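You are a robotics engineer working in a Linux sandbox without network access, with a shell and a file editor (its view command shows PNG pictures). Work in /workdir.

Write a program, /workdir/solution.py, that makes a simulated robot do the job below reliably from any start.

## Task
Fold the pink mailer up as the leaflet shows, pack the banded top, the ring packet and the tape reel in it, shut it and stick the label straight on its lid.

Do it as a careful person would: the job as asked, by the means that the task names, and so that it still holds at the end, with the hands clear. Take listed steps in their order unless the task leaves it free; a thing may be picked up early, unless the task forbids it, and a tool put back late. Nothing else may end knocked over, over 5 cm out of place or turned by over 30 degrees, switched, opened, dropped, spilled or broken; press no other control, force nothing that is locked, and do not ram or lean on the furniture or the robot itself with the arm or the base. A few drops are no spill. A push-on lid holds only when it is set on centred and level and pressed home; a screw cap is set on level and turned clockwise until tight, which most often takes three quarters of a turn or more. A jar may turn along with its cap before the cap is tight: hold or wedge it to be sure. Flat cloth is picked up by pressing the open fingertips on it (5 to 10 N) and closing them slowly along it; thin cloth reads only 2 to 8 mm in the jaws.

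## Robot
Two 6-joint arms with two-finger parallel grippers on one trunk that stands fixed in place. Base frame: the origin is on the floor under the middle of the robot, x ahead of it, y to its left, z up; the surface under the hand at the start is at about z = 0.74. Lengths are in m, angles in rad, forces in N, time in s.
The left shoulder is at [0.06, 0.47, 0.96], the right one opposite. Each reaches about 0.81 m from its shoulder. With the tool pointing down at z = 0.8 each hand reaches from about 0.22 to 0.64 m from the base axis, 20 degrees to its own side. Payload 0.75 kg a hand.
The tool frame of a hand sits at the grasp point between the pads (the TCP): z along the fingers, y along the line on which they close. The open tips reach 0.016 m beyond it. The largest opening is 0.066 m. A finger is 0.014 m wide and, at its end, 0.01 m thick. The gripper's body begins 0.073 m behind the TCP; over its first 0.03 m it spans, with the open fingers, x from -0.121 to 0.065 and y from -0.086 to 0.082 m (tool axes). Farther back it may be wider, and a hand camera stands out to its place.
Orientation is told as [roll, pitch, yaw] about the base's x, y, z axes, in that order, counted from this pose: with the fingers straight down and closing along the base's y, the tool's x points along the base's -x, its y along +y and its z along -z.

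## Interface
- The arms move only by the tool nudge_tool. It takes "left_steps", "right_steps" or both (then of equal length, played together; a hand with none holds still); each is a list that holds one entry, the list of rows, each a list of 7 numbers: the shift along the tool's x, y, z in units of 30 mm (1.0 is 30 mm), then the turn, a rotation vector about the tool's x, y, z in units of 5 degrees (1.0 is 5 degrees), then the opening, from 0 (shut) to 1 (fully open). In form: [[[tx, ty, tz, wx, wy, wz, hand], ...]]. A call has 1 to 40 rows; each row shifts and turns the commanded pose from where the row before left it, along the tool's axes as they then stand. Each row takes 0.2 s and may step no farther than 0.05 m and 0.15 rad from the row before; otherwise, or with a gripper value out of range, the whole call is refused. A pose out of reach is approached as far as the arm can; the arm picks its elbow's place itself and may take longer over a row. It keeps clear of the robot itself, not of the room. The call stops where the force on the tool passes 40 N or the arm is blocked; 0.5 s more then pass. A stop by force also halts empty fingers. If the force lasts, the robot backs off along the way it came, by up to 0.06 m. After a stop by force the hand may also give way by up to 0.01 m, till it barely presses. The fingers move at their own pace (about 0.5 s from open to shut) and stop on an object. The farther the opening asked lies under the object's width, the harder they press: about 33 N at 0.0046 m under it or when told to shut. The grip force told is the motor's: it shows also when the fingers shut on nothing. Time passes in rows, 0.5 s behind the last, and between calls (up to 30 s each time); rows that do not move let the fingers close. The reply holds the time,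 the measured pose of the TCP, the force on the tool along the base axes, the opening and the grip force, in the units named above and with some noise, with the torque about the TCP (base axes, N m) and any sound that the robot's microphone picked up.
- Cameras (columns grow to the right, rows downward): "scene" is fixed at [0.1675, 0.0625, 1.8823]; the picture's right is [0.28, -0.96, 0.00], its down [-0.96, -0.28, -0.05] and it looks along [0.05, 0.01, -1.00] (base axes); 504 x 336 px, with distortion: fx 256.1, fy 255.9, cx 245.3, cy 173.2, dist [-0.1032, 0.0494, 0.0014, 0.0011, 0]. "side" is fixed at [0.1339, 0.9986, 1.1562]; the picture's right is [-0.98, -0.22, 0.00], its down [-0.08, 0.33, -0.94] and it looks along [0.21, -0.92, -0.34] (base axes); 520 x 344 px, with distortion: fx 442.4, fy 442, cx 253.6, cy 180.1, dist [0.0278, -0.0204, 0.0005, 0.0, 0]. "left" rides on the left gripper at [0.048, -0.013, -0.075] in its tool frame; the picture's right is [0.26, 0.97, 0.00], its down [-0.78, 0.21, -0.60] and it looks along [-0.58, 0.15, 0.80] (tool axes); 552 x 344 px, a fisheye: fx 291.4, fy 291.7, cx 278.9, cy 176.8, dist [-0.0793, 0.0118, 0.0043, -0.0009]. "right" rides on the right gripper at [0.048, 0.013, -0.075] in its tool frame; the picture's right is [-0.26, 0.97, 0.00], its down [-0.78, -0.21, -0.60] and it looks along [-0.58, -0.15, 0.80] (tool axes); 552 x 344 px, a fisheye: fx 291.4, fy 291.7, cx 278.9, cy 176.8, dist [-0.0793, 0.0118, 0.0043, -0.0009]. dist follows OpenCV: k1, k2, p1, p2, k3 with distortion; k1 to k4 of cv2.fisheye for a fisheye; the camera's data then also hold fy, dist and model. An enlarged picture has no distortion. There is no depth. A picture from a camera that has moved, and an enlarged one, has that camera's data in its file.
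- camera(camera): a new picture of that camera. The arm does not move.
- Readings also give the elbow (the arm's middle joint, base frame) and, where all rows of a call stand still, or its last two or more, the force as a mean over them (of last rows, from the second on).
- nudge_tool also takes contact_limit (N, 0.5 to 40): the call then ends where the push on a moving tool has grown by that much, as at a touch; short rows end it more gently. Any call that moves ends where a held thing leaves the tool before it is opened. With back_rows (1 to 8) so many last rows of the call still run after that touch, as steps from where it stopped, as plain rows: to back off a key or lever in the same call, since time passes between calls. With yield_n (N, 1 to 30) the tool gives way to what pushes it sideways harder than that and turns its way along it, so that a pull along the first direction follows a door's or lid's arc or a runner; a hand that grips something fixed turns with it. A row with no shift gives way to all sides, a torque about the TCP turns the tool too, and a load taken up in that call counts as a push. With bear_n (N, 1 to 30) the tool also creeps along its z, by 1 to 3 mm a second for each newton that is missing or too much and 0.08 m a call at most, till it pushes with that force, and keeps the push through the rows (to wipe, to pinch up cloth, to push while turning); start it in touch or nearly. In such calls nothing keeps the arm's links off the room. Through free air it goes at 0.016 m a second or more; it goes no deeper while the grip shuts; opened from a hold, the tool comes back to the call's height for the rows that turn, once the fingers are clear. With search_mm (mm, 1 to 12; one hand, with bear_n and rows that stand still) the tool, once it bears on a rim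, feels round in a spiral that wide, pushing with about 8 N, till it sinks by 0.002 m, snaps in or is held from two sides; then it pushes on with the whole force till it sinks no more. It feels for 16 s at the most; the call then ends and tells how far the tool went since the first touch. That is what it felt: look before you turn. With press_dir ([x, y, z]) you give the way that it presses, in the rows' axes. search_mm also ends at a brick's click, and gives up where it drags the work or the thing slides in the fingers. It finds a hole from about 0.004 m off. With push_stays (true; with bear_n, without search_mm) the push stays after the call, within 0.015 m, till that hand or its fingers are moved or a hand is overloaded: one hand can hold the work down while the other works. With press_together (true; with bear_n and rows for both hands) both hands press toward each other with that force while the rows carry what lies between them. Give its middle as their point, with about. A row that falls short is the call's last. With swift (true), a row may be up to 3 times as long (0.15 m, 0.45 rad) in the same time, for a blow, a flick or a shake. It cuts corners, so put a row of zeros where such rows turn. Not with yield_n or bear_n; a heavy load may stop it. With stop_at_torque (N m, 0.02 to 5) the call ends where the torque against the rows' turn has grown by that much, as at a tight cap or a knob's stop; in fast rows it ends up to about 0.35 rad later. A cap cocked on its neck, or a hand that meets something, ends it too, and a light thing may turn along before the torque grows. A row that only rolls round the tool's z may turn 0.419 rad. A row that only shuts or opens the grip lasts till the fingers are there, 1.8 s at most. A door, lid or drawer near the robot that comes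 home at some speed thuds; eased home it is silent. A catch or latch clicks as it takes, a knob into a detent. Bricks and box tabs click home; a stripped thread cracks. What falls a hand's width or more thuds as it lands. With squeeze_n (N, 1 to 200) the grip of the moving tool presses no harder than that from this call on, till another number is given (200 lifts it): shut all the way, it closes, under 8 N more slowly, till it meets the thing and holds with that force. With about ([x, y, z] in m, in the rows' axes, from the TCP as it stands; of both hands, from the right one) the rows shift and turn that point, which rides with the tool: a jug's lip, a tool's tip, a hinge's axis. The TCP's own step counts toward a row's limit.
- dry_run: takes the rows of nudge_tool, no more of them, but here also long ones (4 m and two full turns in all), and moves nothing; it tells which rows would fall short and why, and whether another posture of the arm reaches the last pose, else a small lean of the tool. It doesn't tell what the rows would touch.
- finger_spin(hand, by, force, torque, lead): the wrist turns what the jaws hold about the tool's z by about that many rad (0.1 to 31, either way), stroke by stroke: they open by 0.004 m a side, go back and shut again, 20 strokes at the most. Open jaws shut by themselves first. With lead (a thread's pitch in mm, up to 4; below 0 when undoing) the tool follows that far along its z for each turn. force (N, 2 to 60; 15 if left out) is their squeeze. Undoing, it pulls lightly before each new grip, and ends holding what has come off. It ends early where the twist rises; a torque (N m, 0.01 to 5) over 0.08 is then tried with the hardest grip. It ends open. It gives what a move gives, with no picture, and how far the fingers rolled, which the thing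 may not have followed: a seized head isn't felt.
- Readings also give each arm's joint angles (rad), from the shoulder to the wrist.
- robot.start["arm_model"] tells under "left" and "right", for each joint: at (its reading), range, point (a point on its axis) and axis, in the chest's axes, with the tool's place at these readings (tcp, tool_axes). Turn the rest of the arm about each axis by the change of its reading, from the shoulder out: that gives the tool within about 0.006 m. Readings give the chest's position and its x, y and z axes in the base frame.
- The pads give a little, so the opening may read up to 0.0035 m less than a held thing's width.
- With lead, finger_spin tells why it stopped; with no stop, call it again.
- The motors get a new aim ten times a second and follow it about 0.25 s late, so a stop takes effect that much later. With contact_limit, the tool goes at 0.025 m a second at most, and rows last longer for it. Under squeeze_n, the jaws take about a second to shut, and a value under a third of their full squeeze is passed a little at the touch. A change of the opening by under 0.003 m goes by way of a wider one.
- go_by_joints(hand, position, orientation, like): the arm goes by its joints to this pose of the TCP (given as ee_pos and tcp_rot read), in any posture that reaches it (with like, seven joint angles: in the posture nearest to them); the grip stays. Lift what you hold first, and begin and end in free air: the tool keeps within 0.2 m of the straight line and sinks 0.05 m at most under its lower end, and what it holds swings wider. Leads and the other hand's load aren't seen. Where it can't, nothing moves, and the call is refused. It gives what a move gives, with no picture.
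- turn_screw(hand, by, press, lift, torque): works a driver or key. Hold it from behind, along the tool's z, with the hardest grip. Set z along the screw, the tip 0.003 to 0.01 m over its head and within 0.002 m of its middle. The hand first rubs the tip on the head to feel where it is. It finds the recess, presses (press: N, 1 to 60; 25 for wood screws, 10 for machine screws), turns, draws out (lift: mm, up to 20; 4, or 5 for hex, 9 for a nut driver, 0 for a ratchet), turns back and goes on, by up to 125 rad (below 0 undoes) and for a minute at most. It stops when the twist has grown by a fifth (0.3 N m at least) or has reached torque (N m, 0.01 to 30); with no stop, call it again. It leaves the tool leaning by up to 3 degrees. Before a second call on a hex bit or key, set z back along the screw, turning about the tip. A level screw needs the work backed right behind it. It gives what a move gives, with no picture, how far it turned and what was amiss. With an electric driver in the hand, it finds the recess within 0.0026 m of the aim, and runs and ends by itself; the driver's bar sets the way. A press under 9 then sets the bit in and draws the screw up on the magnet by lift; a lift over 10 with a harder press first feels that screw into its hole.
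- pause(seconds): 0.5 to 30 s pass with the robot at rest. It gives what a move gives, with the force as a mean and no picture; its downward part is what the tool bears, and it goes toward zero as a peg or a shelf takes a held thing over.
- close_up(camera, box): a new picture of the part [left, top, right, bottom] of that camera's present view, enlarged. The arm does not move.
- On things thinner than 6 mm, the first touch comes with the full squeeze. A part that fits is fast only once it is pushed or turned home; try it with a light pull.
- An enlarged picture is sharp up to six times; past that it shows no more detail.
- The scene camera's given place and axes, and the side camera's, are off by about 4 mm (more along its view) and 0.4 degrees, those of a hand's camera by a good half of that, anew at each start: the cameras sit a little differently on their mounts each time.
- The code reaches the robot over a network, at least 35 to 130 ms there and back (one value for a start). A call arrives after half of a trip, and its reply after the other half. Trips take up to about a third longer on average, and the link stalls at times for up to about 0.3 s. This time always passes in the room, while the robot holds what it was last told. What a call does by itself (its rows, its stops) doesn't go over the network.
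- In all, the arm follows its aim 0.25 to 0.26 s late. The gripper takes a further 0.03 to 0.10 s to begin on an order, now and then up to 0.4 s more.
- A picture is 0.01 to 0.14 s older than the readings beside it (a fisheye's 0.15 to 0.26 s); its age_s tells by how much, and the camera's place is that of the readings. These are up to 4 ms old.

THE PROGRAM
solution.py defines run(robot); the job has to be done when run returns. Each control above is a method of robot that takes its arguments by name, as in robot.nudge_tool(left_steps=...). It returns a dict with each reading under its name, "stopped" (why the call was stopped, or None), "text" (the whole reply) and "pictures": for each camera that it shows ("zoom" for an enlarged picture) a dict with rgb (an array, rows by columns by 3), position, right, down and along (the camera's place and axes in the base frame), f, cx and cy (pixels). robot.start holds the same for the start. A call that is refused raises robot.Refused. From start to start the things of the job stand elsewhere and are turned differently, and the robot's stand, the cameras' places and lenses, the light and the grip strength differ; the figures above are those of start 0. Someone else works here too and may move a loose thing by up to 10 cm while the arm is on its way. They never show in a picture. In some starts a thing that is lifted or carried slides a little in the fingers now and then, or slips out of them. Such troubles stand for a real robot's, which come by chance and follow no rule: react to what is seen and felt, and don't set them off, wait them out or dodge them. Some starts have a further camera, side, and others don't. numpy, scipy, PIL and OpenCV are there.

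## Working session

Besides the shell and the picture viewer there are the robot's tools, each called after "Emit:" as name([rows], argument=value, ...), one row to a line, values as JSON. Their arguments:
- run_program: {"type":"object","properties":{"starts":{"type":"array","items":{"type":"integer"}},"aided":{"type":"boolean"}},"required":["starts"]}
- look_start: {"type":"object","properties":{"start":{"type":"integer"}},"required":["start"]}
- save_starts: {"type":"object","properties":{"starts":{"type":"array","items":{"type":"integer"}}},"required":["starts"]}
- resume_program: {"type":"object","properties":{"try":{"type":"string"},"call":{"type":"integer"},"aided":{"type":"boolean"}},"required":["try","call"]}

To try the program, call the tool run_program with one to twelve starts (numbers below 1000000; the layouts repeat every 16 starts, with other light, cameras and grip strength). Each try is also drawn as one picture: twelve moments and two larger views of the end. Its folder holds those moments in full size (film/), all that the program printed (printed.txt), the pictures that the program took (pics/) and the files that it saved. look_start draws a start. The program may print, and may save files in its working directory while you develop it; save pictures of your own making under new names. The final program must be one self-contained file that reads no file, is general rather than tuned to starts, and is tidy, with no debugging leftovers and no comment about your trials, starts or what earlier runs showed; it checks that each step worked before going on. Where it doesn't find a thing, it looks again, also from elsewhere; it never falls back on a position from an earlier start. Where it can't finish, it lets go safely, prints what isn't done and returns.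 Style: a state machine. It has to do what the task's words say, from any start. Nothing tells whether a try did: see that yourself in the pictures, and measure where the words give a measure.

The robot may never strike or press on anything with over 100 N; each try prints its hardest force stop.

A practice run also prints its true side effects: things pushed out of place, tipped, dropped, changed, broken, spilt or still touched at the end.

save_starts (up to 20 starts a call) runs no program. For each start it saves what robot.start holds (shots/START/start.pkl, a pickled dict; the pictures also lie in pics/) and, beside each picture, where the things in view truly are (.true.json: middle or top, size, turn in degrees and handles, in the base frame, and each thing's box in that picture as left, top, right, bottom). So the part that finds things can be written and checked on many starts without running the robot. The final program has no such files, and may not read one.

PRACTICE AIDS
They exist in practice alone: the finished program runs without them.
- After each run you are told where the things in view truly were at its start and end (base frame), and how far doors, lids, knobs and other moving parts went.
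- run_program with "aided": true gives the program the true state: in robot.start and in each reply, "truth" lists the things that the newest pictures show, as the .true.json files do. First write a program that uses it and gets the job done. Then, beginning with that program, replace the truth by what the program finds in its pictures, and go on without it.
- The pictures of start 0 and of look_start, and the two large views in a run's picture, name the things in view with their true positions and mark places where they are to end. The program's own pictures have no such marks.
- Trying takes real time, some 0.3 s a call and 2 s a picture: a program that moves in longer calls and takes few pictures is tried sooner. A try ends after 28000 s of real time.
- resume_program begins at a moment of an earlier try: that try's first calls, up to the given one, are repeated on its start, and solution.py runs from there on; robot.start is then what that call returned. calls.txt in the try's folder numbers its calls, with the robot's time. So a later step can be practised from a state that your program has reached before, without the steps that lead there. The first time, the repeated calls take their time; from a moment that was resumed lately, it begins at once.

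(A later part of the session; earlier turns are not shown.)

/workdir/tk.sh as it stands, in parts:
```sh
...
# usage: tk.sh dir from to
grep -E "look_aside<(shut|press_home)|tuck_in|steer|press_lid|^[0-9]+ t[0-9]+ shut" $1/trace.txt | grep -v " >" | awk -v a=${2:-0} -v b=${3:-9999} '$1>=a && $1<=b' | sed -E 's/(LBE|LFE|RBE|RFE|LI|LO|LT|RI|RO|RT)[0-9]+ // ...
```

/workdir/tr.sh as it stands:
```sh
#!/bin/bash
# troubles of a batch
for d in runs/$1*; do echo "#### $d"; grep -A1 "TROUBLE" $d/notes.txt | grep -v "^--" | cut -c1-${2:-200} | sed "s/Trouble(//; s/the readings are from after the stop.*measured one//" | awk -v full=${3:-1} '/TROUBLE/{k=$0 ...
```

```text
truly, at the end (base frame, m): pink mailer middle [0.352, 0.015, 0.741], turned -96.0 degrees; label middle [0.35, -0.009, 0.814], turned -95.0 degrees; pink mailer left wall top middle [0.36, 0.094, 0.814], turned to 93.8 degrees (shut 90.0, open 0.0); pink mailer left lid wing middle [0.362, 0.085, 0.786], turned to 92.6 degrees (shut 90.0, open 0.0); pink mailer left outer wall middle [0.36, 0.098, 0.778], turned to 89.6 degrees (shut 90.0, open 0.0); pink mailer left inner wall middle [0.36, 0.091, 0.778], turned to 85.6 degrees (shut 90.0, open 0.0); pink mailer left front ear middle [0.332, 0.097, 0.777], turned to 89.4 degrees (shut 90.0, open 0.0); pink mailer lid middle [0.352, 0.015, 0.812], turned to 91.8 degrees (shut 90.0, open 0.0); small green board middle [0.364, 0.312, 0.744], turned -87.0 degrees; label feeder middle [0.369, -0.437, 0.777], turned -89.0 degrees; pink mailer front wall middle [0.303, 0.02, 0.778], turned to 88.7 degrees (shut 90.0, open 0.0); pink mailer tuck flap middle [0.306, 0.019, 0.777], turned to 87.8 degrees (shut 90.0, open 0.0); pink mailer back wall middle [0.4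, 0.01, 0.778], turned to 91.0 degrees (shut 90.0, open 0.0); pink mailer right wall top middle [0.344, -0.065, 0.815], turned to 89.8 degrees (shut 90.0, open 0.0); pink mailer right lid wing middle [0.348, -0.057, 0.786], turned to 90.9 degrees (shut 90.0, open 0.0); pink mailer right inner wall middle [0.344, -0.061, 0.779], turned to 89.6 degrees (shut 90.0, open 0.0)
truly, parts that move: pink mailer back wall turns from 90 (shut) to 0 (open) degrees: -0 at the start, -0.6 to 92.8 on the way, 91 at the end; pink mailer right back ear turns from 90 (shut) to 0 (open) degrees: 0 at the start, -20.6 to 148.4 on the way, 89.4 at the end; pink mailer right outer wall turns from 90 (shut) to 0 (open) degrees: -0 at the start, -1.9 to 90.3 on the way, 89.6 at the end; pink mailer lid turns from 90 (shut) to 0 (open) degrees: -0 at the start, -2 to 91.8 on the way, 91.8 at the end; pink mailer right lid wing turns from 90 (shut) to 0 (open) degrees: 0 at the start, -14.4 to 162.6 on the way, 90.9 at the end; pink mailer left back ear turns from 90 (shut) to 0 (open) degrees: 0 at the start, -20.6 to 145.8 on the way, 89.4 at the end; pink mailer right wall top turns from 90 (shut) to 0 (open) degrees: 0 at the start, -0.9 to 95 on the way, 89.8 at the end; pink mailer front wall turns from 90 (shut) to 0 (open) degrees: -0 at the start, -0 to 140 on the way, 88.7 at the end
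The mailer is packed, shut and labelled.

start 149: the program ran to its end; ended at 1005 s after 486 calls; force stops 0; side effects: none; picture: runs/115_start149/film.png
truly, at the start (base frame, m): pink mailer middle [0.334, 0.048, 0.741], turned -101.0 degrees; banded top middle [0.448, 0.372, 0.757], turned -83.0 degrees; pink mailer inside top [0.338, 0.047, 0.743], turned -101.0 degrees; ring packet middle [0.372, 0.389, 0.757], turned -95.0 degrees; tape reel middle [0.304, 0.341, 0.757], turned -87.0 degrees; label middle [0.324, -0.325, 0.815], turned -90.0 degrees; pink mailer right front ear middle [0.232, -0.035, 0.741], turned to -0.0 degrees (shut 90.0, open 0.0); pink mailer right outer wall middle [0.31, -0.07, 0.741], turned to -0.0 degrees (shut 90.0, open 0.0); pink mailer front wall middle [0.25, 0.065, 0.741], turned to -0.0 degrees (shut 90.0, open 0.0); pink mailer right wall top middle [0.302, -0.109, 0.741], turned to 0.0 degrees (shut 90.0, open 0.0); pink mailer right back ear middle [0.396, -0.068, 0.741], turned to 0.0 degrees (shut 90.0, open 0.0); pink mailer back wall middle [0.418, 0.031, 0.741], turned to -0.0 degrees (shut 90.0, open 0.0); pink mailer right inner wall middle [0.295, -0.147, 0.741], turned to 0.0 degrees (shut 90.0, open 0.0); pink mailer left front ear middle [0.271, 0.164, 0.741], turned to -0.0 degrees (shut 90.0, open 0.0); pink mailer left outer wall middle [0.357, 0.166, 0.741], turned to -0.0 degrees (shut 90.0, open 0.0); pink mailer left back ear middle [0.436, 0.131, 0.741], turned to 0.0 degrees (shut 90.0, open 0.0)
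truly, at the end (base frame, m): pink mailer middle [0.352, 0.047, 0.741], turned -98.0 degrees; label middle [0.351, 0.023, 0.814], turned -99.0 degrees; pink mailer left wall top middle [0.364, 0.126, 0.814], turned to 94.0 degrees (shut 90.0, open 0.0); pink mailer left lid wing middle [0.365, 0.117, 0.786], turned to 91.1 degrees (shut 90.0, open 0.0); pink mailer left outer wall middle [0.364, 0.129, 0.778], turned to 89.6 degrees (shut 90.0, open 0.0); pink mailer left inner wall middle [0.363, 0.122, 0.778], turned to 85.4 degrees (shut 90.0, open 0.0); pink mailer left front ear middle [0.336, 0.13, 0.777], turned to 89.6 degrees (shut 90.0, open 0.0); pink mailer lid middle [0.352, 0.047, 0.812], turned to 91.7 degrees (shut 90.0, open 0.0); small green board middle [0.378, 0.369, 0.744], turned -87.0 degrees; label feeder middle [0.365, -0.325, 0.777], turned -90.0 degrees; pink mailer front wall middle [0.303, 0.054, 0.778], turned to 89.2 degrees (shut 90.0, open 0.0); pink mailer tuck flap middle [0.306, 0.053, 0.777], turned to 87.9 degrees (shut 90.0, open 0.0); pink mailer back wall middle [0.4, 0.04, 0.778], turned to 91.0 degrees (shut 90.0, open 0.0); pink mailer right wall top middle [0.34, -0.033, 0.815], turned to 87.3 degrees (shut 90.0, open 0.0); pink mailer right lid wing middle [0.344, -0.024, 0.786], turned to 92.0 degrees (shut 90.0, open 0.0); pink mailer right inner wall middle [0.341, -0.029, 0.779], turned to 92.2 degrees (shut 90.0, open 0.0)
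truly, parts that move: pink mailer right front ear turns from 90 (shut) to 0 (open) degrees: -0 at the start, -10.3 to 158.7 on the way, 89.8 at the end; pink mailer right outer wall turns from 90 (shut) to 0 (open) degrees: -0 at the start, -2.1 to 90.2 on the way, 89.6 at the end; pink mailer front wall turns from 90 (shut) to 0 (open) degrees: -0 at the start, -0 to 141.6 on the way, 89.2 at the end; pink mailer right wall top turns from 90 (shut) to 0 (open) degrees: 0 at the start, -1.8 to 95 on the way, 87.3 at the end; pink mailer right back ear turns from 90 (shut) to 0 (open) degrees: 0 at the start, -15.1 to 151.8 on the way, 89.4 at the end; pink mailer back wall turns from 90 (shut) to 0 (open) degrees: -0 at the start, -0.7 to 91.1 on the way, 91 at the end; pink mailer right inner wall turns from 90 (shut) to 0 (open) degrees: 0 at the start, -0.1 to 110.7 on the way, 92.2 at the end; pink mailer left front ear turns from 90 (shut) to 0 (open) degrees: -0 at the start, -10.3 to 160.2 on the way, 89.6 at the end
The mailer is packed, shut and labelled.

start 150: the program ran to its end; ended at 1061 s after 510 calls; force stops 0; side effects: none; picture: runs/115_start150/film.png
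truly, at the start (base frame, m): pink mailer middle [0.382, -0.034, 0.741], turned -126.0 degrees; banded top middle [0.478, 0.328, 0.757], turned -102.0 degrees; pink mailer inside top [0.386, -0.036, 0.743], turned -126.0 degrees; ring packet middle [0.412, 0.368, 0.757], turned -114.0 degrees; tape reel middle [0.332, 0.345, 0.757], turned -106.0 degrees; label middle [0.324, -0.375, 0.815], turned -90.0 degrees; small green board middle [0.411, 0.348, 0.744], turned -106.0 degrees; pink mailer right front ear middle [0.255, -0.066, 0.741], turned to -0.0 degrees (shut 90.0, open 0.0); pink mailer front wall middle [0.313, 0.016, 0.741], turned to -0.0 degrees (shut 90.0, open 0.0); pink mailer left inner wall middle [0.499, 0.127, 0.741], turned to 0.0 degrees (shut 90.0, open 0.0); pink mailer right outer wall middle [0.312, -0.131, 0.741], turned to -0.0 degrees (shut 90.0, open 0.0); pink mailer right wall top middle [0.288, -0.163, 0.741], turned to 0.0 degrees (shut 90.0, open 0.0); pink mailer left wall top middle [0.476, 0.095, 0.741], turned to 0.0 degrees (shut 90.0, open 0.0); pink mailer right inner wall middle [0.265, -0.194, 0.741], turned to 0.0 degrees (shut 90.0, open 0.0); leaflet middle [0.755, 0.204, 0.873], turned -85.0 degrees; pink mailer left front ear middle [0.374, 0.098, 0.741], turned to -0.0 degrees (shut 90.0, open 0.0)
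truly, at the end (base frame, m): pink mailer middle [0.349, 0.021, 0.741], turned -90.0 degrees; label middle [0.35, -0.001, 0.814], turned -90.0 degrees; pink mailer left wall top middle [0.349, 0.101, 0.815], turned to 85.1 degrees (shut 90.0, open 0.0); pink mailer left lid wing middle [0.352, 0.092, 0.786], turned to 92.7 degrees (shut 90.0, open 0.0); pink mailer left outer wall middle [0.349, 0.104, 0.778], turned to 89.6 degrees (shut 90.0, open 0.0); pink mailer left front ear middle [0.318, 0.101, 0.779], turned to 89.5 degrees (shut 90.0, open 0.0); pink mailer lid middle [0.349, 0.021, 0.812], turned to 91.8 degrees (shut 90.0, open 0.0); label feeder middle [0.365, -0.375, 0.777], turned -90.0 degrees; small green board middle [0.411, 0.348, 0.744], turned -106.0 degrees; pink mailer back wall middle [0.397, 0.021, 0.778], turned to 91.0 degrees (shut 90.0, open 0.0); pink mailer tuck flap middle [0.302, 0.021, 0.777], turned to 87.6 degrees (shut 90.0, open 0.0); pink mailer front wall middle [0.296, 0.021, 0.777], turned to 83.6 degrees (shut 90.0, open 0.0); pink mailer right wall top middle [0.348, -0.059, 0.814], turned to 92.1 degrees (shut 90.0, open 0.0); pink mailer right lid wing middle [0.351, -0.05, 0.786], turned to 91.7 degrees (shut 90.0, open 0.0); pink mailer right inner wall middle [0.348, -0.055, 0.779], turned to 87.4 degrees (shut 90.0, open 0.0); pink mailer right front ear middle [0.317, -0.059, 0.779], turned to 89.4 degrees (shut 90.0, open 0.0)
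truly, parts that move: pink mailer right front ear turns from 90 (shut) to 0 (open) degrees: -0 at the start, -8.7 to 158 on the way, 89.4 at the end; pink mailer front wall turns from 90 (shut) to 0 (open) degrees: -0 at the start, -0 to 140.8 on the way, 83.6 at the end; pink mailer left inner wall turns from 90 (shut) to 0 (open) degrees: 0 at the start, 0 to 110.3 on the way, 94.3 at the end; pink mailer right outer wall turns from 90 (shut) to 0 (open) degrees: -0 at the start, -0.4 to 90.3 on the way, 89.6 at the end; pink mailer right wall top turns from 90 (shut) to 0 (open) degrees: 0 at the start, -3.4 to 92.5 on the way, 92.1 at the end; pink mailer left wall top turns from 90 (shut) to 0 (open) degrees: 0 at the start, -4.3 to 92.7 on the way, 85.1 at the end; pink mailer right inner wall turns from 90 (shut) to 0 (open) degrees: 0 at the start, -0.1 to 111.1 on the way, 87.4 at the end; pink mailer left front ear turns from 90 (shut) to 0 (open) degrees: -0 at the start, -8.7 to 159.4 on the way, 89.5 at the end
The mailer is packed, shut and labelled.

start 151: the program ran to its end; ended at 1058 s after 510 calls; force stops 0; side effects: none; picture: runs/115_start151/film.png
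truly, at the start (base frame, m): pink mailer middle [0.33, -0.059, 0.741], turned -112.0 degrees; banded top middle [0.418, 0.318, 0.757], turned -94.0 degrees; pink mailer inside top [0.333, -0.061, 0.743], turned -112.0 degrees; ring packet middle [0.347, 0.348, 0.757], turned -106.0 degrees; tape reel middle [0.271, 0.314, 0.757], turned -98.0 degrees; label middle [0.274, -0.375, 0.815], turned -90.0 degrees; pink mailer front wall middle [0.25, -0.028, 0.741], turned to -0.0 degrees (shut 90.0, open 0.0); pink mailer right front ear middle [0.214, -0.123, 0.741], turned to -0.0 degrees (shut 90.0, open 0.0); pink mailer right outer wall middle [0.285, -0.171, 0.741], turned to -0.0 degrees (shut 90.0, open 0.0); small green board middle [0.349, 0.328, 0.744], turned -98.0 degrees; pink mailer left inner wall middle [0.403, 0.126, 0.741], turned to 0.0 degrees (shut 90.0, open 0.0); pink mailer right wall top middle [0.271, -0.208, 0.741], turned to 0.0 degrees (shut 90.0, open 0.0); pink mailer back wall middle [0.409, -0.091, 0.741], turned to -0.0 degrees (shut 90.0, open 0.0); pink mailer right back ear middle [0.37, -0.185, 0.741], turned to 0.0 degrees (shut 90.0, open 0.0); pink mailer left wall top middle [0.388, 0.089, 0.741], turned to 0.0 degrees (shut 90.0, open 0.0); pink mailer left front ear middle [0.289, 0.066, 0.741], turned to -0.0 degrees (shut 90.0, open 0.0)
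truly, at the end (base frame, m): pink mailer middle [0.335, 0.018, 0.741], turned -101.0 degrees; label middle [0.333, -0.004, 0.814], turned -101.0 degrees; pink mailer left wall top middle [0.35, 0.097, 0.814], turned to 94.3 degrees (shut 90.0, open 0.0); pink mailer left lid wing middle [0.351, 0.088, 0.786], turned to 91.8 degrees (shut 90.0, open 0.0); pink mailer left outer wall middle [0.35, 0.1, 0.778], turned to 89.6 degrees (shut 90.0, open 0.0); pink mailer left inner wall middle [0.349, 0.093, 0.778], turned to 85.1 degrees (shut 90.0, open 0.0); pink mailer left front ear middle [0.322, 0.102, 0.777], turned to 89.5 degrees (shut 90.0, open 0.0); pink mailer lid middle [0.335, 0.018, 0.812], turned to 91.7 degrees (shut 90.0, open 0.0); label feeder middle [0.315, -0.375, 0.777], turned -90.0 degrees; small green board middle [0.349, 0.328, 0.744], turned -98.0 degrees; pink mailer front wall middle [0.286, 0.027, 0.778], turned to 89.2 degrees (shut 90.0, open 0.0); pink mailer tuck flap middle [0.289, 0.027, 0.777], turned to 87.9 degrees (shut 90.0, open 0.0); pink mailer back wall middle [0.383, 0.009, 0.778], turned to 91.0 degrees (shut 90.0, open 0.0); pink mailer right wall top middle [0.32, -0.061, 0.815], turned to 83.5 degrees (shut 90.0, open 0.0); pink mailer right inner wall middle [0.321, -0.057, 0.78], turned to 95.9 degrees (shut 90.0, open 0.0); pink mailer right outer wall middle [0.32, -0.064, 0.778], turned to 89.7 degrees (shut 90.0, open 0.0)
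truly, parts that move: pink mailer front wall turns from 90 (shut) to 0 (open) degrees: -0 at the start, -0 to 140.4 on the way, 89.2 at the end; pink mailer right front ear turns from 90 (shut) to 0 (open) degrees: -0 at the start, -8.2 to 159.5 on the way, 89.6 at the end; pink mailer right outer wall turns from 90 (shut) to 0 (open) degrees: -0 at the start, -0.6 to 90.3 on the way, 89.7 at the end; pink mailer left inner wall turns from 90 (shut) to 0 (open) degrees: 0 at the start, 0 to 110.4 on the way, 85.1 at the end; pink mailer right wall top turns from 90 (shut) to 0 (open) degrees: 0 at the start, -2.2 to 93.6 on the way, 83.5 at the end; pink mailer back wall turns from 90 (shut) to 0 (open) degrees: -0 at the start, -0.7 to 92.8 on the way, 91 at the end; pink mailer right back ear turns from 90 (shut) to 0 (open) degrees: 0 at the start, -16.6 to 148.8 on the way, 89.4 at the end; pink mailer left wall top turns from 90 (shut) to 0 (open) degrees: 0 at the start, -3.7 to 94.4 on the way, 94.3 at the end
The mailer is packed, shut and labelled.

start 152: the program ran to its end; ended at 1046 s after 508 calls; force stops 0; side effects: none; picture: runs/115_start152/film.png
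truly, at the start (base frame, m): pink mailer middle [0.299, 0.013, 0.741], turned -63.0 degrees; banded top middle [0.469, 0.357, 0.757], turned -84.0 degrees; pink mailer inside top [0.302, 0.015, 0.743], turned -63.0 degrees; ring packet middle [0.395, 0.529, 0.748], turned 124.0 degrees; tape reel middle [0.325, 0.326, 0.757], turned -88.0 degrees; label middle [0.326, -0.347, 0.815], turned -88.0 degrees; pink mailer front wall middle [0.223, -0.026, 0.741], turned to -0.0 degrees (shut 90.0, open 0.0); pink mailer back wall middle [0.375, 0.052, 0.741], turned to -0.0 degrees (shut 90.0, open 0.0); pink mailer left outer wall middle [0.244, 0.12, 0.741], turned to -0.0 degrees (shut 90.0, open 0.0); pink mailer left front ear middle [0.178, 0.065, 0.741], turned to -0.0 degrees (shut 90.0, open 0.0); pink mailer right outer wall middle [0.354, -0.094, 0.741], turned to -0.0 degrees (shut 90.0, open 0.0); pink mailer right front ear middle [0.27, -0.116, 0.741], turned to -0.0 degrees (shut 90.0, open 0.0); pink mailer left back ear middle [0.327, 0.142, 0.741], turned to 0.0 degrees (shut 90.0, open 0.0); pink mailer right back ear middle [0.42, -0.039, 0.741], turned to 0.0 degrees (shut 90.0, open 0.0); pink mailer left wall top middle [0.226, 0.155, 0.741], turned to 0.0 degrees (shut 90.0, open 0.0); pink mailer right wall top middle [0.372, -0.129, 0.741], turned to 0.0 degrees (shut 90.0, open 0.0)
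truly, at the end (base frame, m): pink mailer middle [0.339, 0.029, 0.741], turned -99.0 degrees; label middle [0.338, 0.008, 0.814], turned -98.0 degrees; pink mailer left wall top middle [0.352, 0.108, 0.814], turned to 92.9 degrees (shut 90.0, open 0.0); pink mailer left lid wing middle [0.353, 0.1, 0.786], turned to 89.9 degrees (shut 90.0, open 0.0); pink mailer left outer wall middle [0.352, 0.112, 0.778], turned to 89.6 degrees (shut 90.0, open 0.0); pink mailer left inner wall middle [0.351, 0.105, 0.779], turned to 86.6 degrees (shut 90.0, open 0.0); pink mailer left front ear middle [0.321, 0.113, 0.778], turned to 89.4 degrees (shut 90.0, open 0.0); pink mailer lid middle [0.339, 0.029, 0.812], turned to 91.8 degrees (shut 90.0, open 0.0); small green board middle [0.397, 0.354, 0.744], turned -88.0 degrees; label feeder middle [0.367, -0.345, 0.777], turned -88.0 degrees; pink mailer back wall middle [0.387, 0.021, 0.778], turned to 90.9 degrees (shut 90.0, open 0.0); pink mailer tuck flap middle [0.293, 0.037, 0.777], turned to 87.7 degrees (shut 90.0, open 0.0); pink mailer front wall middle [0.287, 0.038, 0.777], turned to 84.5 degrees (shut 90.0, open 0.0); pink mailer right wall top middle [0.326, -0.05, 0.814], turned to 93.9 degrees (shut 90.0, open 0.0); pink mailer right lid wing middle [0.33, -0.043, 0.786], turned to 89.2 degrees (shut 90.0, open 0.0); pink mailer right inner wall middle [0.327, -0.046, 0.778], turned to 85.5 degrees (shut 90.0, open 0.0)
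truly, parts that move: pink mailer front wall turns from 90 (shut) to 0 (open) degrees: -0 at the start, -0 to 140.9 on the way, 84.5 at the end; pink mailer back wall turns from 90 (shut) to 0 (open) degrees: -0 at the start, -0.7 to 91.1 on the way, 90.9 at the end; pink mailer left outer wall turns from 90 (shut) to 0 (open) degrees: -0 at the start, -0.8 to 90.4 on the way, 89.6 at the end; pink mailer left front ear turns from 90 (shut) to 0 (open) degrees: -0 at the start, -9 to 159.6 on the way, 89.4 at the end; pink mailer right outer wall turns from 90 (shut) to 0 (open) degrees: -0 at the start, -0.5 to 90.1 on the way, 89.6 at the end; pink mailer right front ear turns from 90 (shut) to 0 (open) degrees: -0 at the start, -9 to 157.5 on the way, 89.4 at the end; pink mailer left back ear turns from 90 (shut) to 0 (open) degrees: 0 at the start, -14.1 to 145.1 on the way, 89.4 at the end; pink mailer right back ear turns from 90 (shut) to 0 (open) degrees: 0 at the start, -14.1 to 147.5 on the way, 89.4 at the end
The mailer is packed, shut and labelled.

start 153: the program ran to its end; ended at 1085 s after 526 calls; force stops 0; side effects: none; picture: runs/115_start153/film.png
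truly, at the start (base frame, m): pink mailer middle [0.355, 0.087, 0.741], turned -82.0 degrees; banded top middle [0.426, 0.525, 0.754], turned 14.0 degrees; pink mailer inside top [0.359, 0.087, 0.743], turned -82.0 degrees; ring packet middle [0.505, 0.423, 0.757], turned -113.0 degrees; tape reel middle [0.426, 0.397, 0.757], turned -105.0 degrees; label middle [0.374, -0.325, 0.815], turned -90.0 degrees; pink mailer right front ear middle [0.285, -0.026, 0.741], turned to -0.0 degrees (shut 90.0, open 0.0); pink mailer front wall middle [0.27, 0.075, 0.741], turned to -0.0 degrees (shut 90.0, open 0.0); pink mailer right outer wall middle [0.371, -0.032, 0.741], turned to -0.0 degrees (shut 90.0, open 0.0); pink mailer right wall top middle [0.377, -0.072, 0.741], turned to 0.0 degrees (shut 90.0, open 0.0); pink mailer right inner wall middle [0.382, -0.11, 0.741], turned to 0.0 degrees (shut 90.0, open 0.0); pink mailer left front ear middle [0.258, 0.176, 0.741], turned to -0.0 degrees (shut 90.0, open 0.0); pink mailer right back ear middle [0.452, -0.003, 0.741], turned to 0.0 degrees (shut 90.0, open 0.0); pink mailer back wall middle [0.439, 0.098, 0.741], turned to -0.0 degrees (shut 90.0, open 0.0); pink mailer left outer wall middle [0.338, 0.205, 0.741], turned to -0.0 degrees (shut 90.0, open 0.0); pink mailer left back ear middle [0.424, 0.199, 0.741], turned to 0.0 degrees (shut 90.0, open 0.0)
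truly, at the end (base frame, m): pink mailer middle [0.346, 0.03, 0.741], turned -96.0 degrees; banded top middle [0.351, 0.031, 0.751], turned -94.0 degrees; ring packet middle [0.35, 0.03, 0.768], turned 175.0 degrees; tape reel middle [0.35, 0.031, 0.784], turned -156.0 degrees; label middle [0.347, 0.005, 0.814], turned -95.0 degrees; pink mailer left wall top middle [0.354, 0.11, 0.814], turned to 94.1 degrees (shut 90.0, open 0.0); pink mailer left lid wing middle [0.356, 0.101, 0.786], turned to 91.0 degrees (shut 90.0, open 0.0); pink mailer left outer wall middle [0.354, 0.113, 0.778], turned to 89.6 degrees (shut 90.0, open 0.0); pink mailer left inner wall middle [0.354, 0.106, 0.778], turned to 85.4 degrees (shut 90.0, open 0.0); pink mailer left front ear middle [0.323, 0.113, 0.778], turned to 89.4 degrees (shut 90.0, open 0.0); pink mailer left back ear middle [0.381, 0.107, 0.776], turned to 89.4 degrees (shut 90.0, open 0.0); pink mailer lid middle [0.347, 0.03, 0.812], turned to 91.7 degrees (shut 90.0, open 0.0); pink mailer back wall middle [0.394, 0.025, 0.778], turned to 91.0 degrees (shut 90.0, open 0.0); pink mailer tuck flap middle [0.3, 0.034, 0.777], turned to 87.8 degrees (shut 90.0, open 0.0); pink mailer front wall middle [0.294, 0.035, 0.777], turned to 84.4 degrees (shut 90.0, open 0.0); label feeder middle [0.415, -0.325, 0.777], turned -90.0 degrees
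truly, parts that move: pink mailer right front ear turns from 90 (shut) to 0 (open) degrees: -0 at the start, -7.8 to 159 on the way, 89.4 at the end; pink mailer front wall turns from 90 (shut) to 0 (open) degrees: -0 at the start, -0 to 140.4 on the way, 84.4 at the end; pink mailer right outer wall turns from 90 (shut) to 0 (open) degrees: -0 at the start, -2.1 to 90.4 on the way, 89.7 at the end; pink mailer right wall top turns from 90 (shut) to 0 (open) degrees: 0 at the start, -2.2 to 92.4 on the way, 80.7 at the end; pink mailer right inner wall turns from 90 (shut) to 0 (open) degrees: 0 at the start, -0.1 to 111.2 on the way, 98.7 at the end; pink mailer left front ear turns from 90 (shut) to 0 (open) degrees: -0 at the start, -7.8 to 159 on the way, 89.4 at the end; pink mailer right back ear turns from 90 (shut) to 0 (open) degrees: 0 at the start, -14.3 to 150.4 on the way, 89.4 at the end; pink mailer back wall turns from 90 (shut) to 0 (open) degrees: -0 at the start, -0.6 to 92.8 on the way, 91 at the end
The mailer is packed, shut and labelled.

start 154: the program ran to its end; ended at 1076 s after 516 calls; force stops 0; side effects: none; picture: runs/115_start154/film.png
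truly, at the start (base frame, m): pink mailer middle [0.326, 0.057, 0.741], turned -69.0 degrees; banded top middle [0.422, 0.396, 0.757], turned -81.0 degrees; pink mailer inside top [0.33, 0.059, 0.743], turned -69.0 degrees; ring packet middle [0.268, 0.511, 0.748], turned -83.0 degrees; tape reel middle [0.279, 0.359, 0.757], turned -85.0 degrees; label middle [0.275, -0.325, 0.815], turned -90.0 degrees; pink mailer right outer wall middle [0.369, -0.055, 0.741], turned to -0.0 degrees (shut 90.0, open 0.0); pink mailer right wall top middle [0.384, -0.092, 0.741], turned to 0.0 degrees (shut 90.0, open 0.0); pink mailer right back ear middle [0.441, -0.007, 0.741], turned to 0.0 degrees (shut 90.0, open 0.0); pink mailer right front ear middle [0.284, -0.068, 0.741], turned to -0.0 degrees (shut 90.0, open 0.0); pink mailer back wall middle [0.406, 0.088, 0.741], turned to -0.0 degrees (shut 90.0, open 0.0); pink mailer front wall middle [0.247, 0.027, 0.741], turned to -0.0 degrees (shut 90.0, open 0.0); pink mailer right inner wall middle [0.398, -0.128, 0.741], turned to 0.0 degrees (shut 90.0, open 0.0); pink mailer right lid wing middle [0.518, 0.026, 0.741], turned to 0.0 degrees (shut 90.0, open 0.0); pink mailer lid middle [0.484, 0.118, 0.741], turned to -0.0 degrees (shut 90.0, open 0.0); small green board middle [0.352, 0.39, 0.744], turned -85.0 degrees
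truly, at the end (base frame, m): pink mailer middle [0.351, 0.036, 0.741], turned -95.0 degrees; label middle [0.35, 0.013, 0.814], turned -95.0 degrees; pink mailer left wall top middle [0.358, 0.116, 0.814], turned to 94.2 degrees (shut 90.0, open 0.0); pink mailer left lid wing middle [0.36, 0.106, 0.786], turned to 93.4 degrees (shut 90.0, open 0.0); pink mailer left outer wall middle [0.358, 0.119, 0.778], turned to 89.6 degrees (shut 90.0, open 0.0); pink mailer left inner wall middle [0.358, 0.112, 0.778], turned to 85.2 degrees (shut 90.0, open 0.0); pink mailer left front ear middle [0.327, 0.119, 0.778], turned to 89.4 degrees (shut 90.0, open 0.0); pink mailer lid middle [0.351, 0.036, 0.812], turned to 91.7 degrees (shut 90.0, open 0.0); label feeder middle [0.315, -0.325, 0.777], turned -90.0 degrees; pink mailer back wall middle [0.399, 0.032, 0.778], turned to 91.0 degrees (shut 90.0, open 0.0); pink mailer tuck flap middle [0.305, 0.04, 0.777], turned to 87.8 degrees (shut 90.0, open 0.0); pink mailer front wall middle [0.299, 0.041, 0.777], turned to 84.4 degrees (shut 90.0, open 0.0); small green board middle [0.352, 0.39, 0.744], turned -85.0 degrees; pink mailer right wall top middle [0.344, -0.044, 0.815], turned to 85.6 degrees (shut 90.0, open 0.0); pink mailer right lid wing middle [0.348, -0.035, 0.786], turned to 91.6 degrees (shut 90.0, open 0.0); pink mailer right inner wall middle [0.344, -0.04, 0.779], turned to 93.8 degrees (shut 90.0, open 0.0)
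truly, parts that move: pink mailer right outer wall turns from 90 (shut) to 0 (open) degrees: -0 at the start, -0.7 to 90.3 on the way, 89.6 at the end; pink mailer right wall top turns from 90 (shut) to 0 (open) degrees: 0 at the start, -1.8 to 91.4 on the way, 85.6 at the end; pink mailer right back ear turns from 90 (shut) to 0 (open) degrees: 0 at the start, -14 to 152.2 on the way, 89.4 at the end; pink mailer right front ear turns from 90 (shut) to 0 (open) degrees: -0 at the start, -4.1 to 158.5 on the way, 89.8 at the end; pink mailer back wall turns from 90 (shut) to 0 (open) degrees: -0 at the start, -0.6 to 92.8 on the way, 91 at the end; pink mailer front wall turns from 90 (shut) to 0 (open) degrees: -0 at the start, -0 to 137.9 on the way, 84.4 at the end; pink mailer right inner wall turns from 90 (shut) to 0 (open) degrees: 0 at the start, 0 to 111.4 on the way, 93.8 at the end; pink mailer right lid wing turns from 90 (shut) to 0 (open) degrees: 0 at the start, -8.7 to 160.2 on the way, 91.6 at the end
The mailer is packed, shut and labelled.
```

```bash
cd /workdir; ./tr.sh 115; grep -h "STOP" runs/115_start145/notes.txt | cut -c1-220; for d in runs/115_start*; do grep "pinch_wing" $d/trace.txt | grep -v " >" | awk -v d=$(basename $d) '{print d, $0}' | sed -E 's/(LBE|LFE|RBE|RFE|LI|LO|LT|RI|RO|RT)[0-9]+ //g; s/pinch_wing<fold_wing: //; s/ t[0-9]+ / /' | grep -E " w([0-9]|1[0-9]|2[0-9]) " | cut -c10-170; done
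```

```text
#### runs/115_start139
  [458] MOVED banded top [0.364, 0.017, 0.751] 457 [0.351, 0.02, 0.751] -98.0 0
  [458] MOVED ring packet [0.369, 0.017, 0.768] 457 [0.355, 0.02, 0.768] 170.0 0
  [458] MOVED tape reel [0.371, 0.015, 0.784] 457 [0.357, 0.018, 0.784] -111.0 0
END undone: [] t1084 B91 LBE89 LFE89 LI85 LW91 LO90 LT94 Lid92 | box(-1,-4,1) y0.1 t0
    label-lid (23,0,2) yaw 0.0 tilt 3 [0.812, 0.816]
#### runs/115_start144
  [313] TROUBLE 'the banded top has been moved') pick:549<lay_in:577<pack:195
      L(-333,38,40) e(-1,1,0) F(0,1,4) w63 | B81 LBE90 LFE90 LI98 LW11 LO90 LT82 | box(-4,5,1) y0.5 t0
  [365] REFUSED go_by_joints it found no way there; nothing moved
  [368] REFUSED go_by_joints it found no way there; nothing moved
  [502] MOVED banded top [0.372, 0.035, 0.751] 501 [0.359, 0.037, 0.751] -98.0 0
  [502] MOVED ring packet [0.375, 0.032, 0.768] 501 [0.362, 0.034, 0.768] -9.0 0
  [502] MOVED tape reel [0.372, 0.034, 0.784] 501 [0.359, 0.036, 0.784] -123.0 0
END undone: [] t1116 F89 LBE89 LFE90 LI87 LW92 LO90 LT93 Lid92 Tk88 | box(-5,3,1) y-0.3 t0
    label-lid (24,2,2) yaw 1.0 tilt 3 [0.812, 0.816]
#### runs/115_start145
END undone: [] t1069 B91 F83 LBE89 LFE89 LI88 LW92 LO90 LT91 Lid92 Tk88 | box(4,-3,1) y-0.9 t0
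    label-lid (23,2,2) yaw 0.0 tilt 3 [0.812, 0.816]
#### runs/115_start146
  [157] TROUBLE 'the mailer has moved under the hand') hold:213<fold_back:113
      L(-163,85,-2) e(0,1,0) F(-1,-1,22) w65 | B43 LI19 RW12 | box(3,-3,2) y0.2 t0
  [522] MOVED banded top [0.369, 0.026, 0.751] 521 [0.352, 0.026, 0.751] -94.0 0
  [522] MOVED ring packet [0.366, 0.022, 0.768] 521 [0.349, 0.022, 0.768] 175.0 0
  [522] MOVED tape reel [0.367, 0.023, 0.784] 521 [0.349, 0.024, 0.784] -130.0 0
END undone: [] t1240 LBE89 LFE89 LI85 LW92 LO90 LT94 Lid92 Tk88 | box(2,-5,1) y-0.0 t0
    label-lid (23,1,2) yaw 1.0 tilt 3 [0.812, 0.816]
#### runs/115_start147
END undone: [] t1063 B91 F84 LBE89 LFE89 LI85 LW92 LO90 LT94 Lid92 Tk88 | box(0,-8,1) y-0.3 t0
    label-lid (22,-1,2) yaw 0.0 tilt 3 [0.812, 0.816]
#### runs/115_start148
END undone: [] t1026 F89 LBE89 LFE89 LI86 LW93 LO90 LT94 Lid92 | box(-1,-2,1) y-0.4 t0
    label-lid (24,1,2) yaw 1.0 tilt 3 [0.812, 0.816]
#### runs/115_start149
  [431] MOVED banded top [0.374, 0.048, 0.751] 430 [0.361, 0.05, 0.751] -97.0 0
  [431] MOVED ring packet [0.373, 0.045, 0.768] 430 [0.36, 0.047, 0.768] 172.0 0
  [431] MOVED tape reel [0.372, 0.046, 0.784] 430 [0.359, 0.05, 0.784] -157.0 0
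END undone: [] t1003 F89 LBE89 LFE90 LI85 LW91 LO90 LT94 Lid92 | box(-5,-7,1) y0.8 t0
    label-lid (24,2,2) yaw -1.0 tilt 3 [0.812, 0.816]
#### runs/115_start150
END undone: [] t1059 B91 LBE89 LFE90 LI94 LW93 LO90 LT85 Lid92 | box(4,-2,1) y-0.5 t0
    label-lid (22,1,2) yaw 0.0 tilt 3 [0.812, 0.816]
#### runs/115_start151
  [446] MOVED banded top [0.368, 0.025, 0.751] 445 [0.35, 0.026, 0.751] 82.0 0
  [446] MOVED ring packet [0.369, 0.02, 0.768] 445 [0.35, 0.022, 0.768] 171.0 0
  [446] MOVED tape reel [0.368, 0.021, 0.784] 445 [0.349, 0.023, 0.784] -123.0 0
END undone: [] t1056 F89 LBE89 LFE90 LI85 LW92 LO90 LT94 Lid92 | box(-3,-1,1) y-0.2 t0
    label-lid (22,2,2) yaw 0.0 tilt 3 [0.812, 0.816]
#### runs/115_start152
  [450] MOVED banded top [0.365, 0.033, 0.751] 449 [0.351, 0.035, 0.751] -96.0 0
  [450] MOVED ring packet [0.366, 0.03, 0.768] 449 [0.352, 0.032, 0.768] -6.0 0
  [450] MOVED tape reel [0.364, 0.032, 0.784] 449 [0.351, 0.035, 0.784] -140.0 0
END undone: [] t1044 B91 LBE89 LFE89 LI87 LW90 LO90 LT93 Lid92 | box(-1,-4,1) y0.2 t0
    label-lid (21,2,2) yaw 1.0 tilt 3 [0.812, 0.816]
#### runs/115_start153
  [169] TROUBLE 'the mailer does not look as it should from the side') look_aside:168<erect_walls:143
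      L(-184,0,241) e(0,1,1) F(-3,-5,-1) w66 R(140,-3,7) e(0,-1,0) F(5,-4,24) w66 | B70 F68 RBE90 RFE95 | box(1,-8,2) y0.2 t0
[189] again;   [473] MOVED ring packet [0.367, 0.03, 0.768] 472 [0.355, 0.031, 0.768] 176.0 0
  [473] MOVED tape reel [0.367, 0.03, 0.784] 472 [0.355, 0.032, 0.784] -155.0 0
END undone: [] t1084 B91 F84 LBE89 LFE89 LI85 LW91 LO90 LT94 Lid92 Tk88 | box(-1,-10,1) y-0.7 t0
    label-lid (25,3,2) yaw 1.0 tilt 3 [0.812, 0.816]
#### runs/115_start154
END undone: [] t1074 B91 LBE89 LFE89 LI85 LW93 LO90 LT94 Lid92 Tk88 | box(-5,-1,1) y-0.1 t0
    label-lid (23,1,2) yaw 0.0 tilt 3 [0.812, 0.816]
  [85] STOP pinch_flap<lift_walls stopped in row 6 (right hand): the force on the tool passed its limit at 40 N (the readings are from after the stop); the commanded pose is now the measured one
  [125] STOP swing_fork<overfold_back stopped in row 4 (right hand): the held thing left the tool; the commanded pose is now the measured one
139 375 L(-75,-14,81) e(2,-1,1) F(-1,1,2) w47 R(59,47,130) e(5,9,0) F(1,1,1) w13 | LW-6 Lid8 RW148 Tk53 | box(-2,-4,2) y-0.4 t0 
139 376 L(-75,-15,80) e(1,-1,0) F(1,1,24) w47 R(59,48,131) e(5,9,1) F(5,-1,4) w8 | LW-7 Lid8 RW159 Tk53 | box(-2,-4,2) y-0.4 t0 
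139 397 L(-58,41,130) e(-4,5,1) F(-3,-6,2) w9 R(76,-15,78) e(1,-1,-2) F(2,-1,18) w48 | LW162 Lid6 RW92 Tk53 | box(-2,-5,2) y0.6 t1 
144 413 L(-74,-15,80) e(1,-1,0) F(-1,0,4) w48 R(59,47,131) e(5,9,1) F(-1,1,0) w8 | Lid12 RW162 Tk52 | box(-4,1,2) y-1.5 t1 
144 414 L(-74,-15,80) e(1,-1,0) F(-1,-2,22) w48 R(60,45,129) e(6,7,-1) F(0,4,3) w8 | Lid12 RW162 Tk52 | box(-4,1,1) y-2.5 t0 
144 437 L(-61,44,130) e(-7,6,0) F(-2,0,0) w9 R(77,-16,77) e(1,0,-1) F(1,-1,3) w47 | LW158 Lid9 RW94 Tk51 | box(-4,3,2) y0.1 t0 
144 438 L(-60,45,130) e(-6,7,1) F(-5,-3,4) w9 R(77,-16,77) e(1,0,-1) F(7,-4,21) w47 | LW158 Lid8 RW94 Tk51 | box(-4,3,2) y0.1 t1 
145 372 L(-76,-14,79) e(0,0,-1) F(-1,-2,18) w48 R(58,48,130) e(4,7,0) F(5,-3,4) w9 | LW-5 Lid4 RW160 Tk55 | box(3,-3,2) y-0.5 t1 
145 394 L(-57,43,130) e(-3,3,0) F(-3,-5,4) w8 R(78,-15,79) e(2,0,-1) F(1,0,20) w48 | LW163 Lid3 RW89 Tk54 | box(4,-3,3) y-0.5 t1 
146 442 L(-76,-15,76) e(0,1,0) F(-1,-2,21) w48 R(57,49,131) e(3,6,1) F(5,-3,3) w9 | LW-6 RW161 Tk54 | box(1,-5,2) y0.4 t1 
146 463 L(-57,42,130) e(-3,4,0) F(-4,-3,2) w9 R(76,-14,79) e(1,1,-1) F(1,1,21) w47 | LW164 Lid3 RW90 Tk53 | box(1,-6,3) y2.2 t1 
147 370 L(-76,-15,80) e(0,-1,0) F(-1,0,20) w48 R(57,46,130) e(3,5,0) F(4,-4,3) w9 | LW-7 RW161 Tk54 | box(0,-6,2) y-0.2 t1 
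147 391 L(-58,42,130) e(-4,4,0) F(-4,-6,2) w9 R(76,-15,79) e(1,-1,-1) F(1,0,19) w48 | LW160 Lid4 RW94 Tk54 | box(1,-6,3) y0.2 t1 
148 359 L(-77,-11,79) e(0,2,-1) F(0,0,18) w48 R(55,45,132) e(1,5,1) F(5,-3,3) w8 | LW-10 RW163 Tk54 | box(-2,-2,2) y-0.5 t0 
148 381 L(-57,40,129) e(-3,3,0) F(-3,-5,3) w8 R(77,-16,79) e(2,0,-1) F(2,-1,20) w48 | LW164 Lid3 RW91 Tk54 | box(-1,-3,3) y2.4 t1 
149 352 L(-78,-14,80) e(-1,0,0) F(-1,-1,22) w47 R(56,47,129) e(2,5,-1) F(4,-3,2) w8 | LW-6 Lid3 RW162 Tk54 | box(-6,-8,3) y0.3 t1 
149 373 L(-58,41,129) e(-4,4,0) F(-3,-3,3) w9 R(77,-13,80) e(1,1,0) F(2,-1,19) w47 | LW162 Lid4 RW92 Tk54 | box(-4,-7,2) y1.0 t0 
150 373 L(-78,-16,79) e(-1,0,-1) F(-1,0,20) w48 R(58,49,130) e(4,5,0) F(5,-4,3) w8 | RW162 Tk54 | box(4,-3,3) y-0.7 t1 
150 394 L(-60,44,130) e(-6,6,0) F(-2,-1,0) w9 R(74,-15,80) e(-1,0,0) F(0,-1,2) w47 | LW162 Lid4 RW93 Tk54 | box(3,-3,2) y0.8 t0 
150 395 L(-59,46,129) e(-5,7,-1) F(-6,-4,3) w9 R(73,-15,80) e(-1,0,0) F(0,-1,24) w47 | LW163 Lid4 RW93 Tk54 | box(3,-3,2) y0.8 t0 
151 365 L(-76,-14,79) e(0,0,-1) F(0,0,19) w48 R(57,49,131) e(3,6,1) F(4,-1,3) w8 | LW-7 RW160 Tk54 | box(-5,-2,2) y0.3 t0 
151 386 L(-57,42,130) e(-3,3,1) F(-4,-5,2) w9 R(77,-15,79) e(1,0,-1) F(2,0,17) w47 | LW163 Lid3 RW90 Tk53 | box(-3,-2,3) y2.1 t1 
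152 368 L(-78,-16,79) e(0,-1,-1) F(0,0,21) w48 R(56,48,131) e(2,6,1) F(6,-4,2) w9 | LW-6 RW159 Tk55 | box(-4,-3,2) y0.2 t1 
152 389 L(-60,48,130) e(-6,8,0) F(-3,-2,4) w8 R(75,-16,79) e(0,0,-1) F(1,-1,20) w48 | LW161 Lid4 RW89 Tk54 | box(-2,-4,2) y1.3 t0 
153 395 L(-76,-16,79) e(0,0,-1) F(0,0,19) w48 R(58,48,131) e(4,6,0) F(4,-2,3) w9 | LW-5 RW158 Tk54 | box(-1,-9,2) y-0.1 t1 
153 416 L(-57,43,131) e(-3,4,1) F(-3,-4,2) w9 R(79,-14,79) e(2,0,-1) F(1,1,20) w48 | LW162 Lid3 RW89 Tk54 | box(3,-9,2) y1.1 t0 
154 377 L(-77,-16,78) e(-1,0,-2) F(0,-1,19) w48 R(57,49,132) e(3,6,2) F(5,-4,2) w8 | LW-4 Lid3 RW160 Tk54 | box(-3,1,3) y-0.3 t1 
154 398 L(-58,44,130) e(-4,6,0) F(-3,-4,3) w8 R(77,-15,78) e(1,0,-2) F(2,0,20) w48 | LW164 Lid4 RW92 Tk53 | box(-2,1,3) y1.2 t1 
```

```bash
cd /workdir && sed -n 338,486p src/a_base.py
```

```text
# ---------------------------------------------------------------- the mailer as hinged panels

def panel_table():
    """name: (parent, a point of the crease, the way out from it, outline), all as they lie in the flat blank."""
    def both(half):
        return half + [(-u, v) for u, v in half[::-1] if u]

    ear = [(80, 51.7), (120, 51.7), (124, 56), (124, 104), (99.3, 118.3), (80, 119.6)]
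    table = {
        "floor": (None, None, None, both([(83.2, -49), (83.2, 49)])),
        "front": ("floor", (0, -49), (0, -1), both(BLANK_HALF[0] + [(80, -49)])),
        "back": ("floor", (0, 49), (0, 1), both([(80, 49), (80, 122.2)])),
        "lid": ("back", (0, 122.2), (0, 1), both([(72.5, 122.2), (72.5, 217.3)])),
        "tuck": ("lid", (0, 217.3), (0, 1), both([(67, 217.3)] + BLANK_HALF[-1][1:-1]))}
    for side, s in SIGN.items():
        for name, parent, u, outline in (
                ("front ear", "front", 80, [(u, -v) for u, v in ear[::-1]]),
                ("back ear", "back", 80, ear),
                ("wing", "lid", 72.5, [(72.5, 125)] + BLANK_HALF[-2][1:-1] + [(72.5, 210.2)]),
                ("outer", "floor", 83.2, [(83.2, -50.4), (156.2, -50.4), (156.2, 50.4), (83.2, 50.4)]),
                ("top", side + " outer", 156.2, [(156.2, -46.3), (163, -46.3), (163, 46.3), (156.2, 46.3)]),
                ("inner", side + " top", 163, [(163, -46.3), (232.8, -43), (232.8, 43), (163, 46.3)])):
            table[side + " " + name] = (parent, (s * u, 0), (s, 0), [(s * u, v) for u, v in outline[::s]])
    return table


PANELS = panel_table()


def panel_frames(folds):
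    """For each panel, the turn and shift that take it from the flat blank to where these folds (degrees) put it."""
    frames = {"floor": (np.eye(3), np.zeros(3))}
    for name, (parent, crease, out, _) in PANELS.items():
        if parent:
            R0, t0 = frames[parent]
            R, c = turn(vec(out[1], -out[0], 0) * np.radians(folds.get(name, 0))), vec(*crease, CARD / 2)
            frames[name] = R0 @ R, R0 @ (c - R @ c) + t0
    return frames


def panel_rims(step=5):
    """Points round each panel's outline, the directions along it, and the panels they belong to."""
    points, along, owner = [], [], []
    for i, (_, _, _, outline) in enumerate(PANELS.values()):
        corners = np.array(outline, float)
        for a, b in zip(corners, np.roll(corners, -1, 0)):
            n = int(np.ceil(np.linalg.norm(b - a) / step))
            points += [a + (b - a) * t for t in np.arange(n) / n]
            along += [(b - a) / n] * n
            owner += [i] * n
    return np.array(points), np.array(along), np.array(owner)


RIM, RIM_STEP, RIM_OWNER = panel_rims()


def rim_points(place, folds, eye, shift=0.0):
    """The rims of the faces that the mailer turns toward an eye, in the base frame."""
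    frames = panel_frames(folds)
    R, t = (np.array([frames[name][k] for name in PANELS]) for k in (0, 1))
    upper = ((place.local(eye) - t) * R[:, :, 2]).sum(1) > CARD / 2
    flat = np.c_[RIM + shift * RIM_STEP, CARD * upper[RIM_OWNER]]
    return place.at(np.einsum("nij,nj->ni", R[RIM_OWNER], flat) + t[RIM_OWNER])


def silhouette(view, place, folds):
    q = np.round(np.clip(view.project(rim_points(place, folds, view.t)), -2000, 2000) * 16).astype(np.int32)
    mask = np.zeros(view.light.shape, np.uint8)
    for i in range(len(PANELS)):
        cv2.fillPoly(mask, [q[RIM_OWNER == i]], 1, shift=4)
    return mask


def likeness(view, place, folds):
    """How much pink the mailer's silhouette covers, less the bright background that it covers."""
    return float(view.evidence[silhouette(view, place, folds) > 0].sum())


def boundary(view, place, folds):
    """The pixels of the rim points, their outward normals, and which of them lie on the silhouette's edge."""
    mask, P = silhouette(view, place, folds).astype(np.float32), rim_points(place, folds, view.t, 0.5)
    q = view.project(P)
    along = view.project(rim_points(place, folds, view.t, 0.7)) - q
    normal = unit(np.c_[along[:, 1], -along[:, 0]])
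    ahead, behind = (view.sample(mask, q + s * 3 * normal) for s in (1, -1))
    return q, normal * np.sign(behind - ahead)[:, None], (np.abs(behind - ahead) > 0.9) & view.inside(q)


def agreement(view, place, folds):
    """The share of the silhouette's edge, of what is not hidden, that has pink inside it and none outside."""
    q, normal, edge = boundary(view, place, folds)
    step = 5 * MM * view.data["f"] / np.linalg.norm(view.t - place.origin)
    inner, outer = (np.round(view.sample(view.evidence, q[edge] + s * step * normal[edge])) for s in (-1, 1))
    good, bad = (inner > 0) & (outer < 0), (inner < 0) | (outer > 0)
    return good.sum() / (good.sum() + bad.sum() + 5)


def find_mailer(view, place, folds):
    """The place, within 0.15 m and 45 degrees of a given one, where the mailer's silhouette covers the pink best."""
    evidence = cv2.resize(view.evidence, None, fx=0.5, fy=0.5, interpolation=cv2.INTER_AREA)
    middle = place.at((0, 0, 40))
    pixels = (view.project(middle + 0.01 * np.array([EX, EY])) - view.project(middle)) / 0.01 / 2
    reach = int(0.15 * np.linalg.norm(pixels[0]))
    evidence = cv2.copyMakeBorder(evidence, *[reach] * 4, cv2.BORDER_CONSTANT, value=0)
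    best = (-np.inf,)
    for yaw in place.x[2] + np.radians(np.arange(-45, 46, 3)):
        mask = silhouette(view, Place(*place.x[:2], yaw), folds).astype(np.float32)
        score = cv2.matchTemplate(evidence, cv2.resize(mask, None, fx=0.5, fy=0.5, interpolation=cv2.INTER_AREA), cv2.TM_CCORR)
        _, top, _, at = cv2.minMaxLoc(score)
        best = max(best, (top, *(place.x[:2] + np.linalg.solve(pixels.T, vec(*at) - reach)), yaw))
    return Place(*best[1:])


def fit_mailer(view, place, folds, loose, reaches):
    """Fit the place and the folds named in `loose`, each within its span, to the pink edges in a view.
    Gives both, and how uncertain each loose fold is."""
    def model(x):
        return Place(*x[:3]), {**folds, **dict(zip(loose, x[3:]))}

    x = guess = np.r_[place.x, [folds[name] for name in loose]]
    prior = np.r_[0.01, 0.01, 0.08, [20] * len(loose)]
    bounds = np.array([(-np.inf, np.inf)] * 3 + [(low - 1, high + 1) for low, high in loose.values()]).T
    for reach in reaches:
        q, normal, edge = boundary(view, *model(x))
        shift, seen = view.pink_edges(q, normal, reach)
        seen &= edge
        found, normal = (q + normal * shift[:, None])[seen], normal[seen]

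        def misfit(y):
            return np.r_[((view.project(rim_points(*model(y), view.t, 0.5)[seen]) - found) * normal).sum(1),
                         (y - guess) / prior * 0.5]

        fit = least_squares(misfit, x, bounds=bounds, loss="cauchy", f_scale=max(reach / 5, 0.7), x_scale=prior, max_nfev=12)
        x = fit.x
    doubt = np.sqrt(np.diag(np.linalg.inv(fit.jac.T @ fit.jac + np.diag(0.01 / prior ** 2))))
    return *model(x), dict(zip(loose, doubt[3:]))


def measure_mailer(view, place, folds, spans):
    """The mailer's place near a given one, its folds with those in `spans` measured where they show, and how well it fits."""
    fitted = dict(folds)
    trust = 350 * (view.data["f"] * MM / np.linalg.norm(view.t - place.origin)) ** 2
    for reaches in ((20, 10, 5), (6, 4, 3)):
        for name, (low, high) in spans.items():
            believed = np.clip(fitted.get(name, 0), low, high)
            fitted[name] = max([believed, *np.arange(low, high + 1, 3)],
                               key=lambda a: likeness(view, place, {**fitted, name: a}) + trust * (a == believed))
        place, fitted, doubt = fit_mailer(view, place, fitted, spans, reaches)
    return place, {**folds, **{name: fitted[name] for name in spans if doubt[name] < 5}}, agreement(view, place, fitted)
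```

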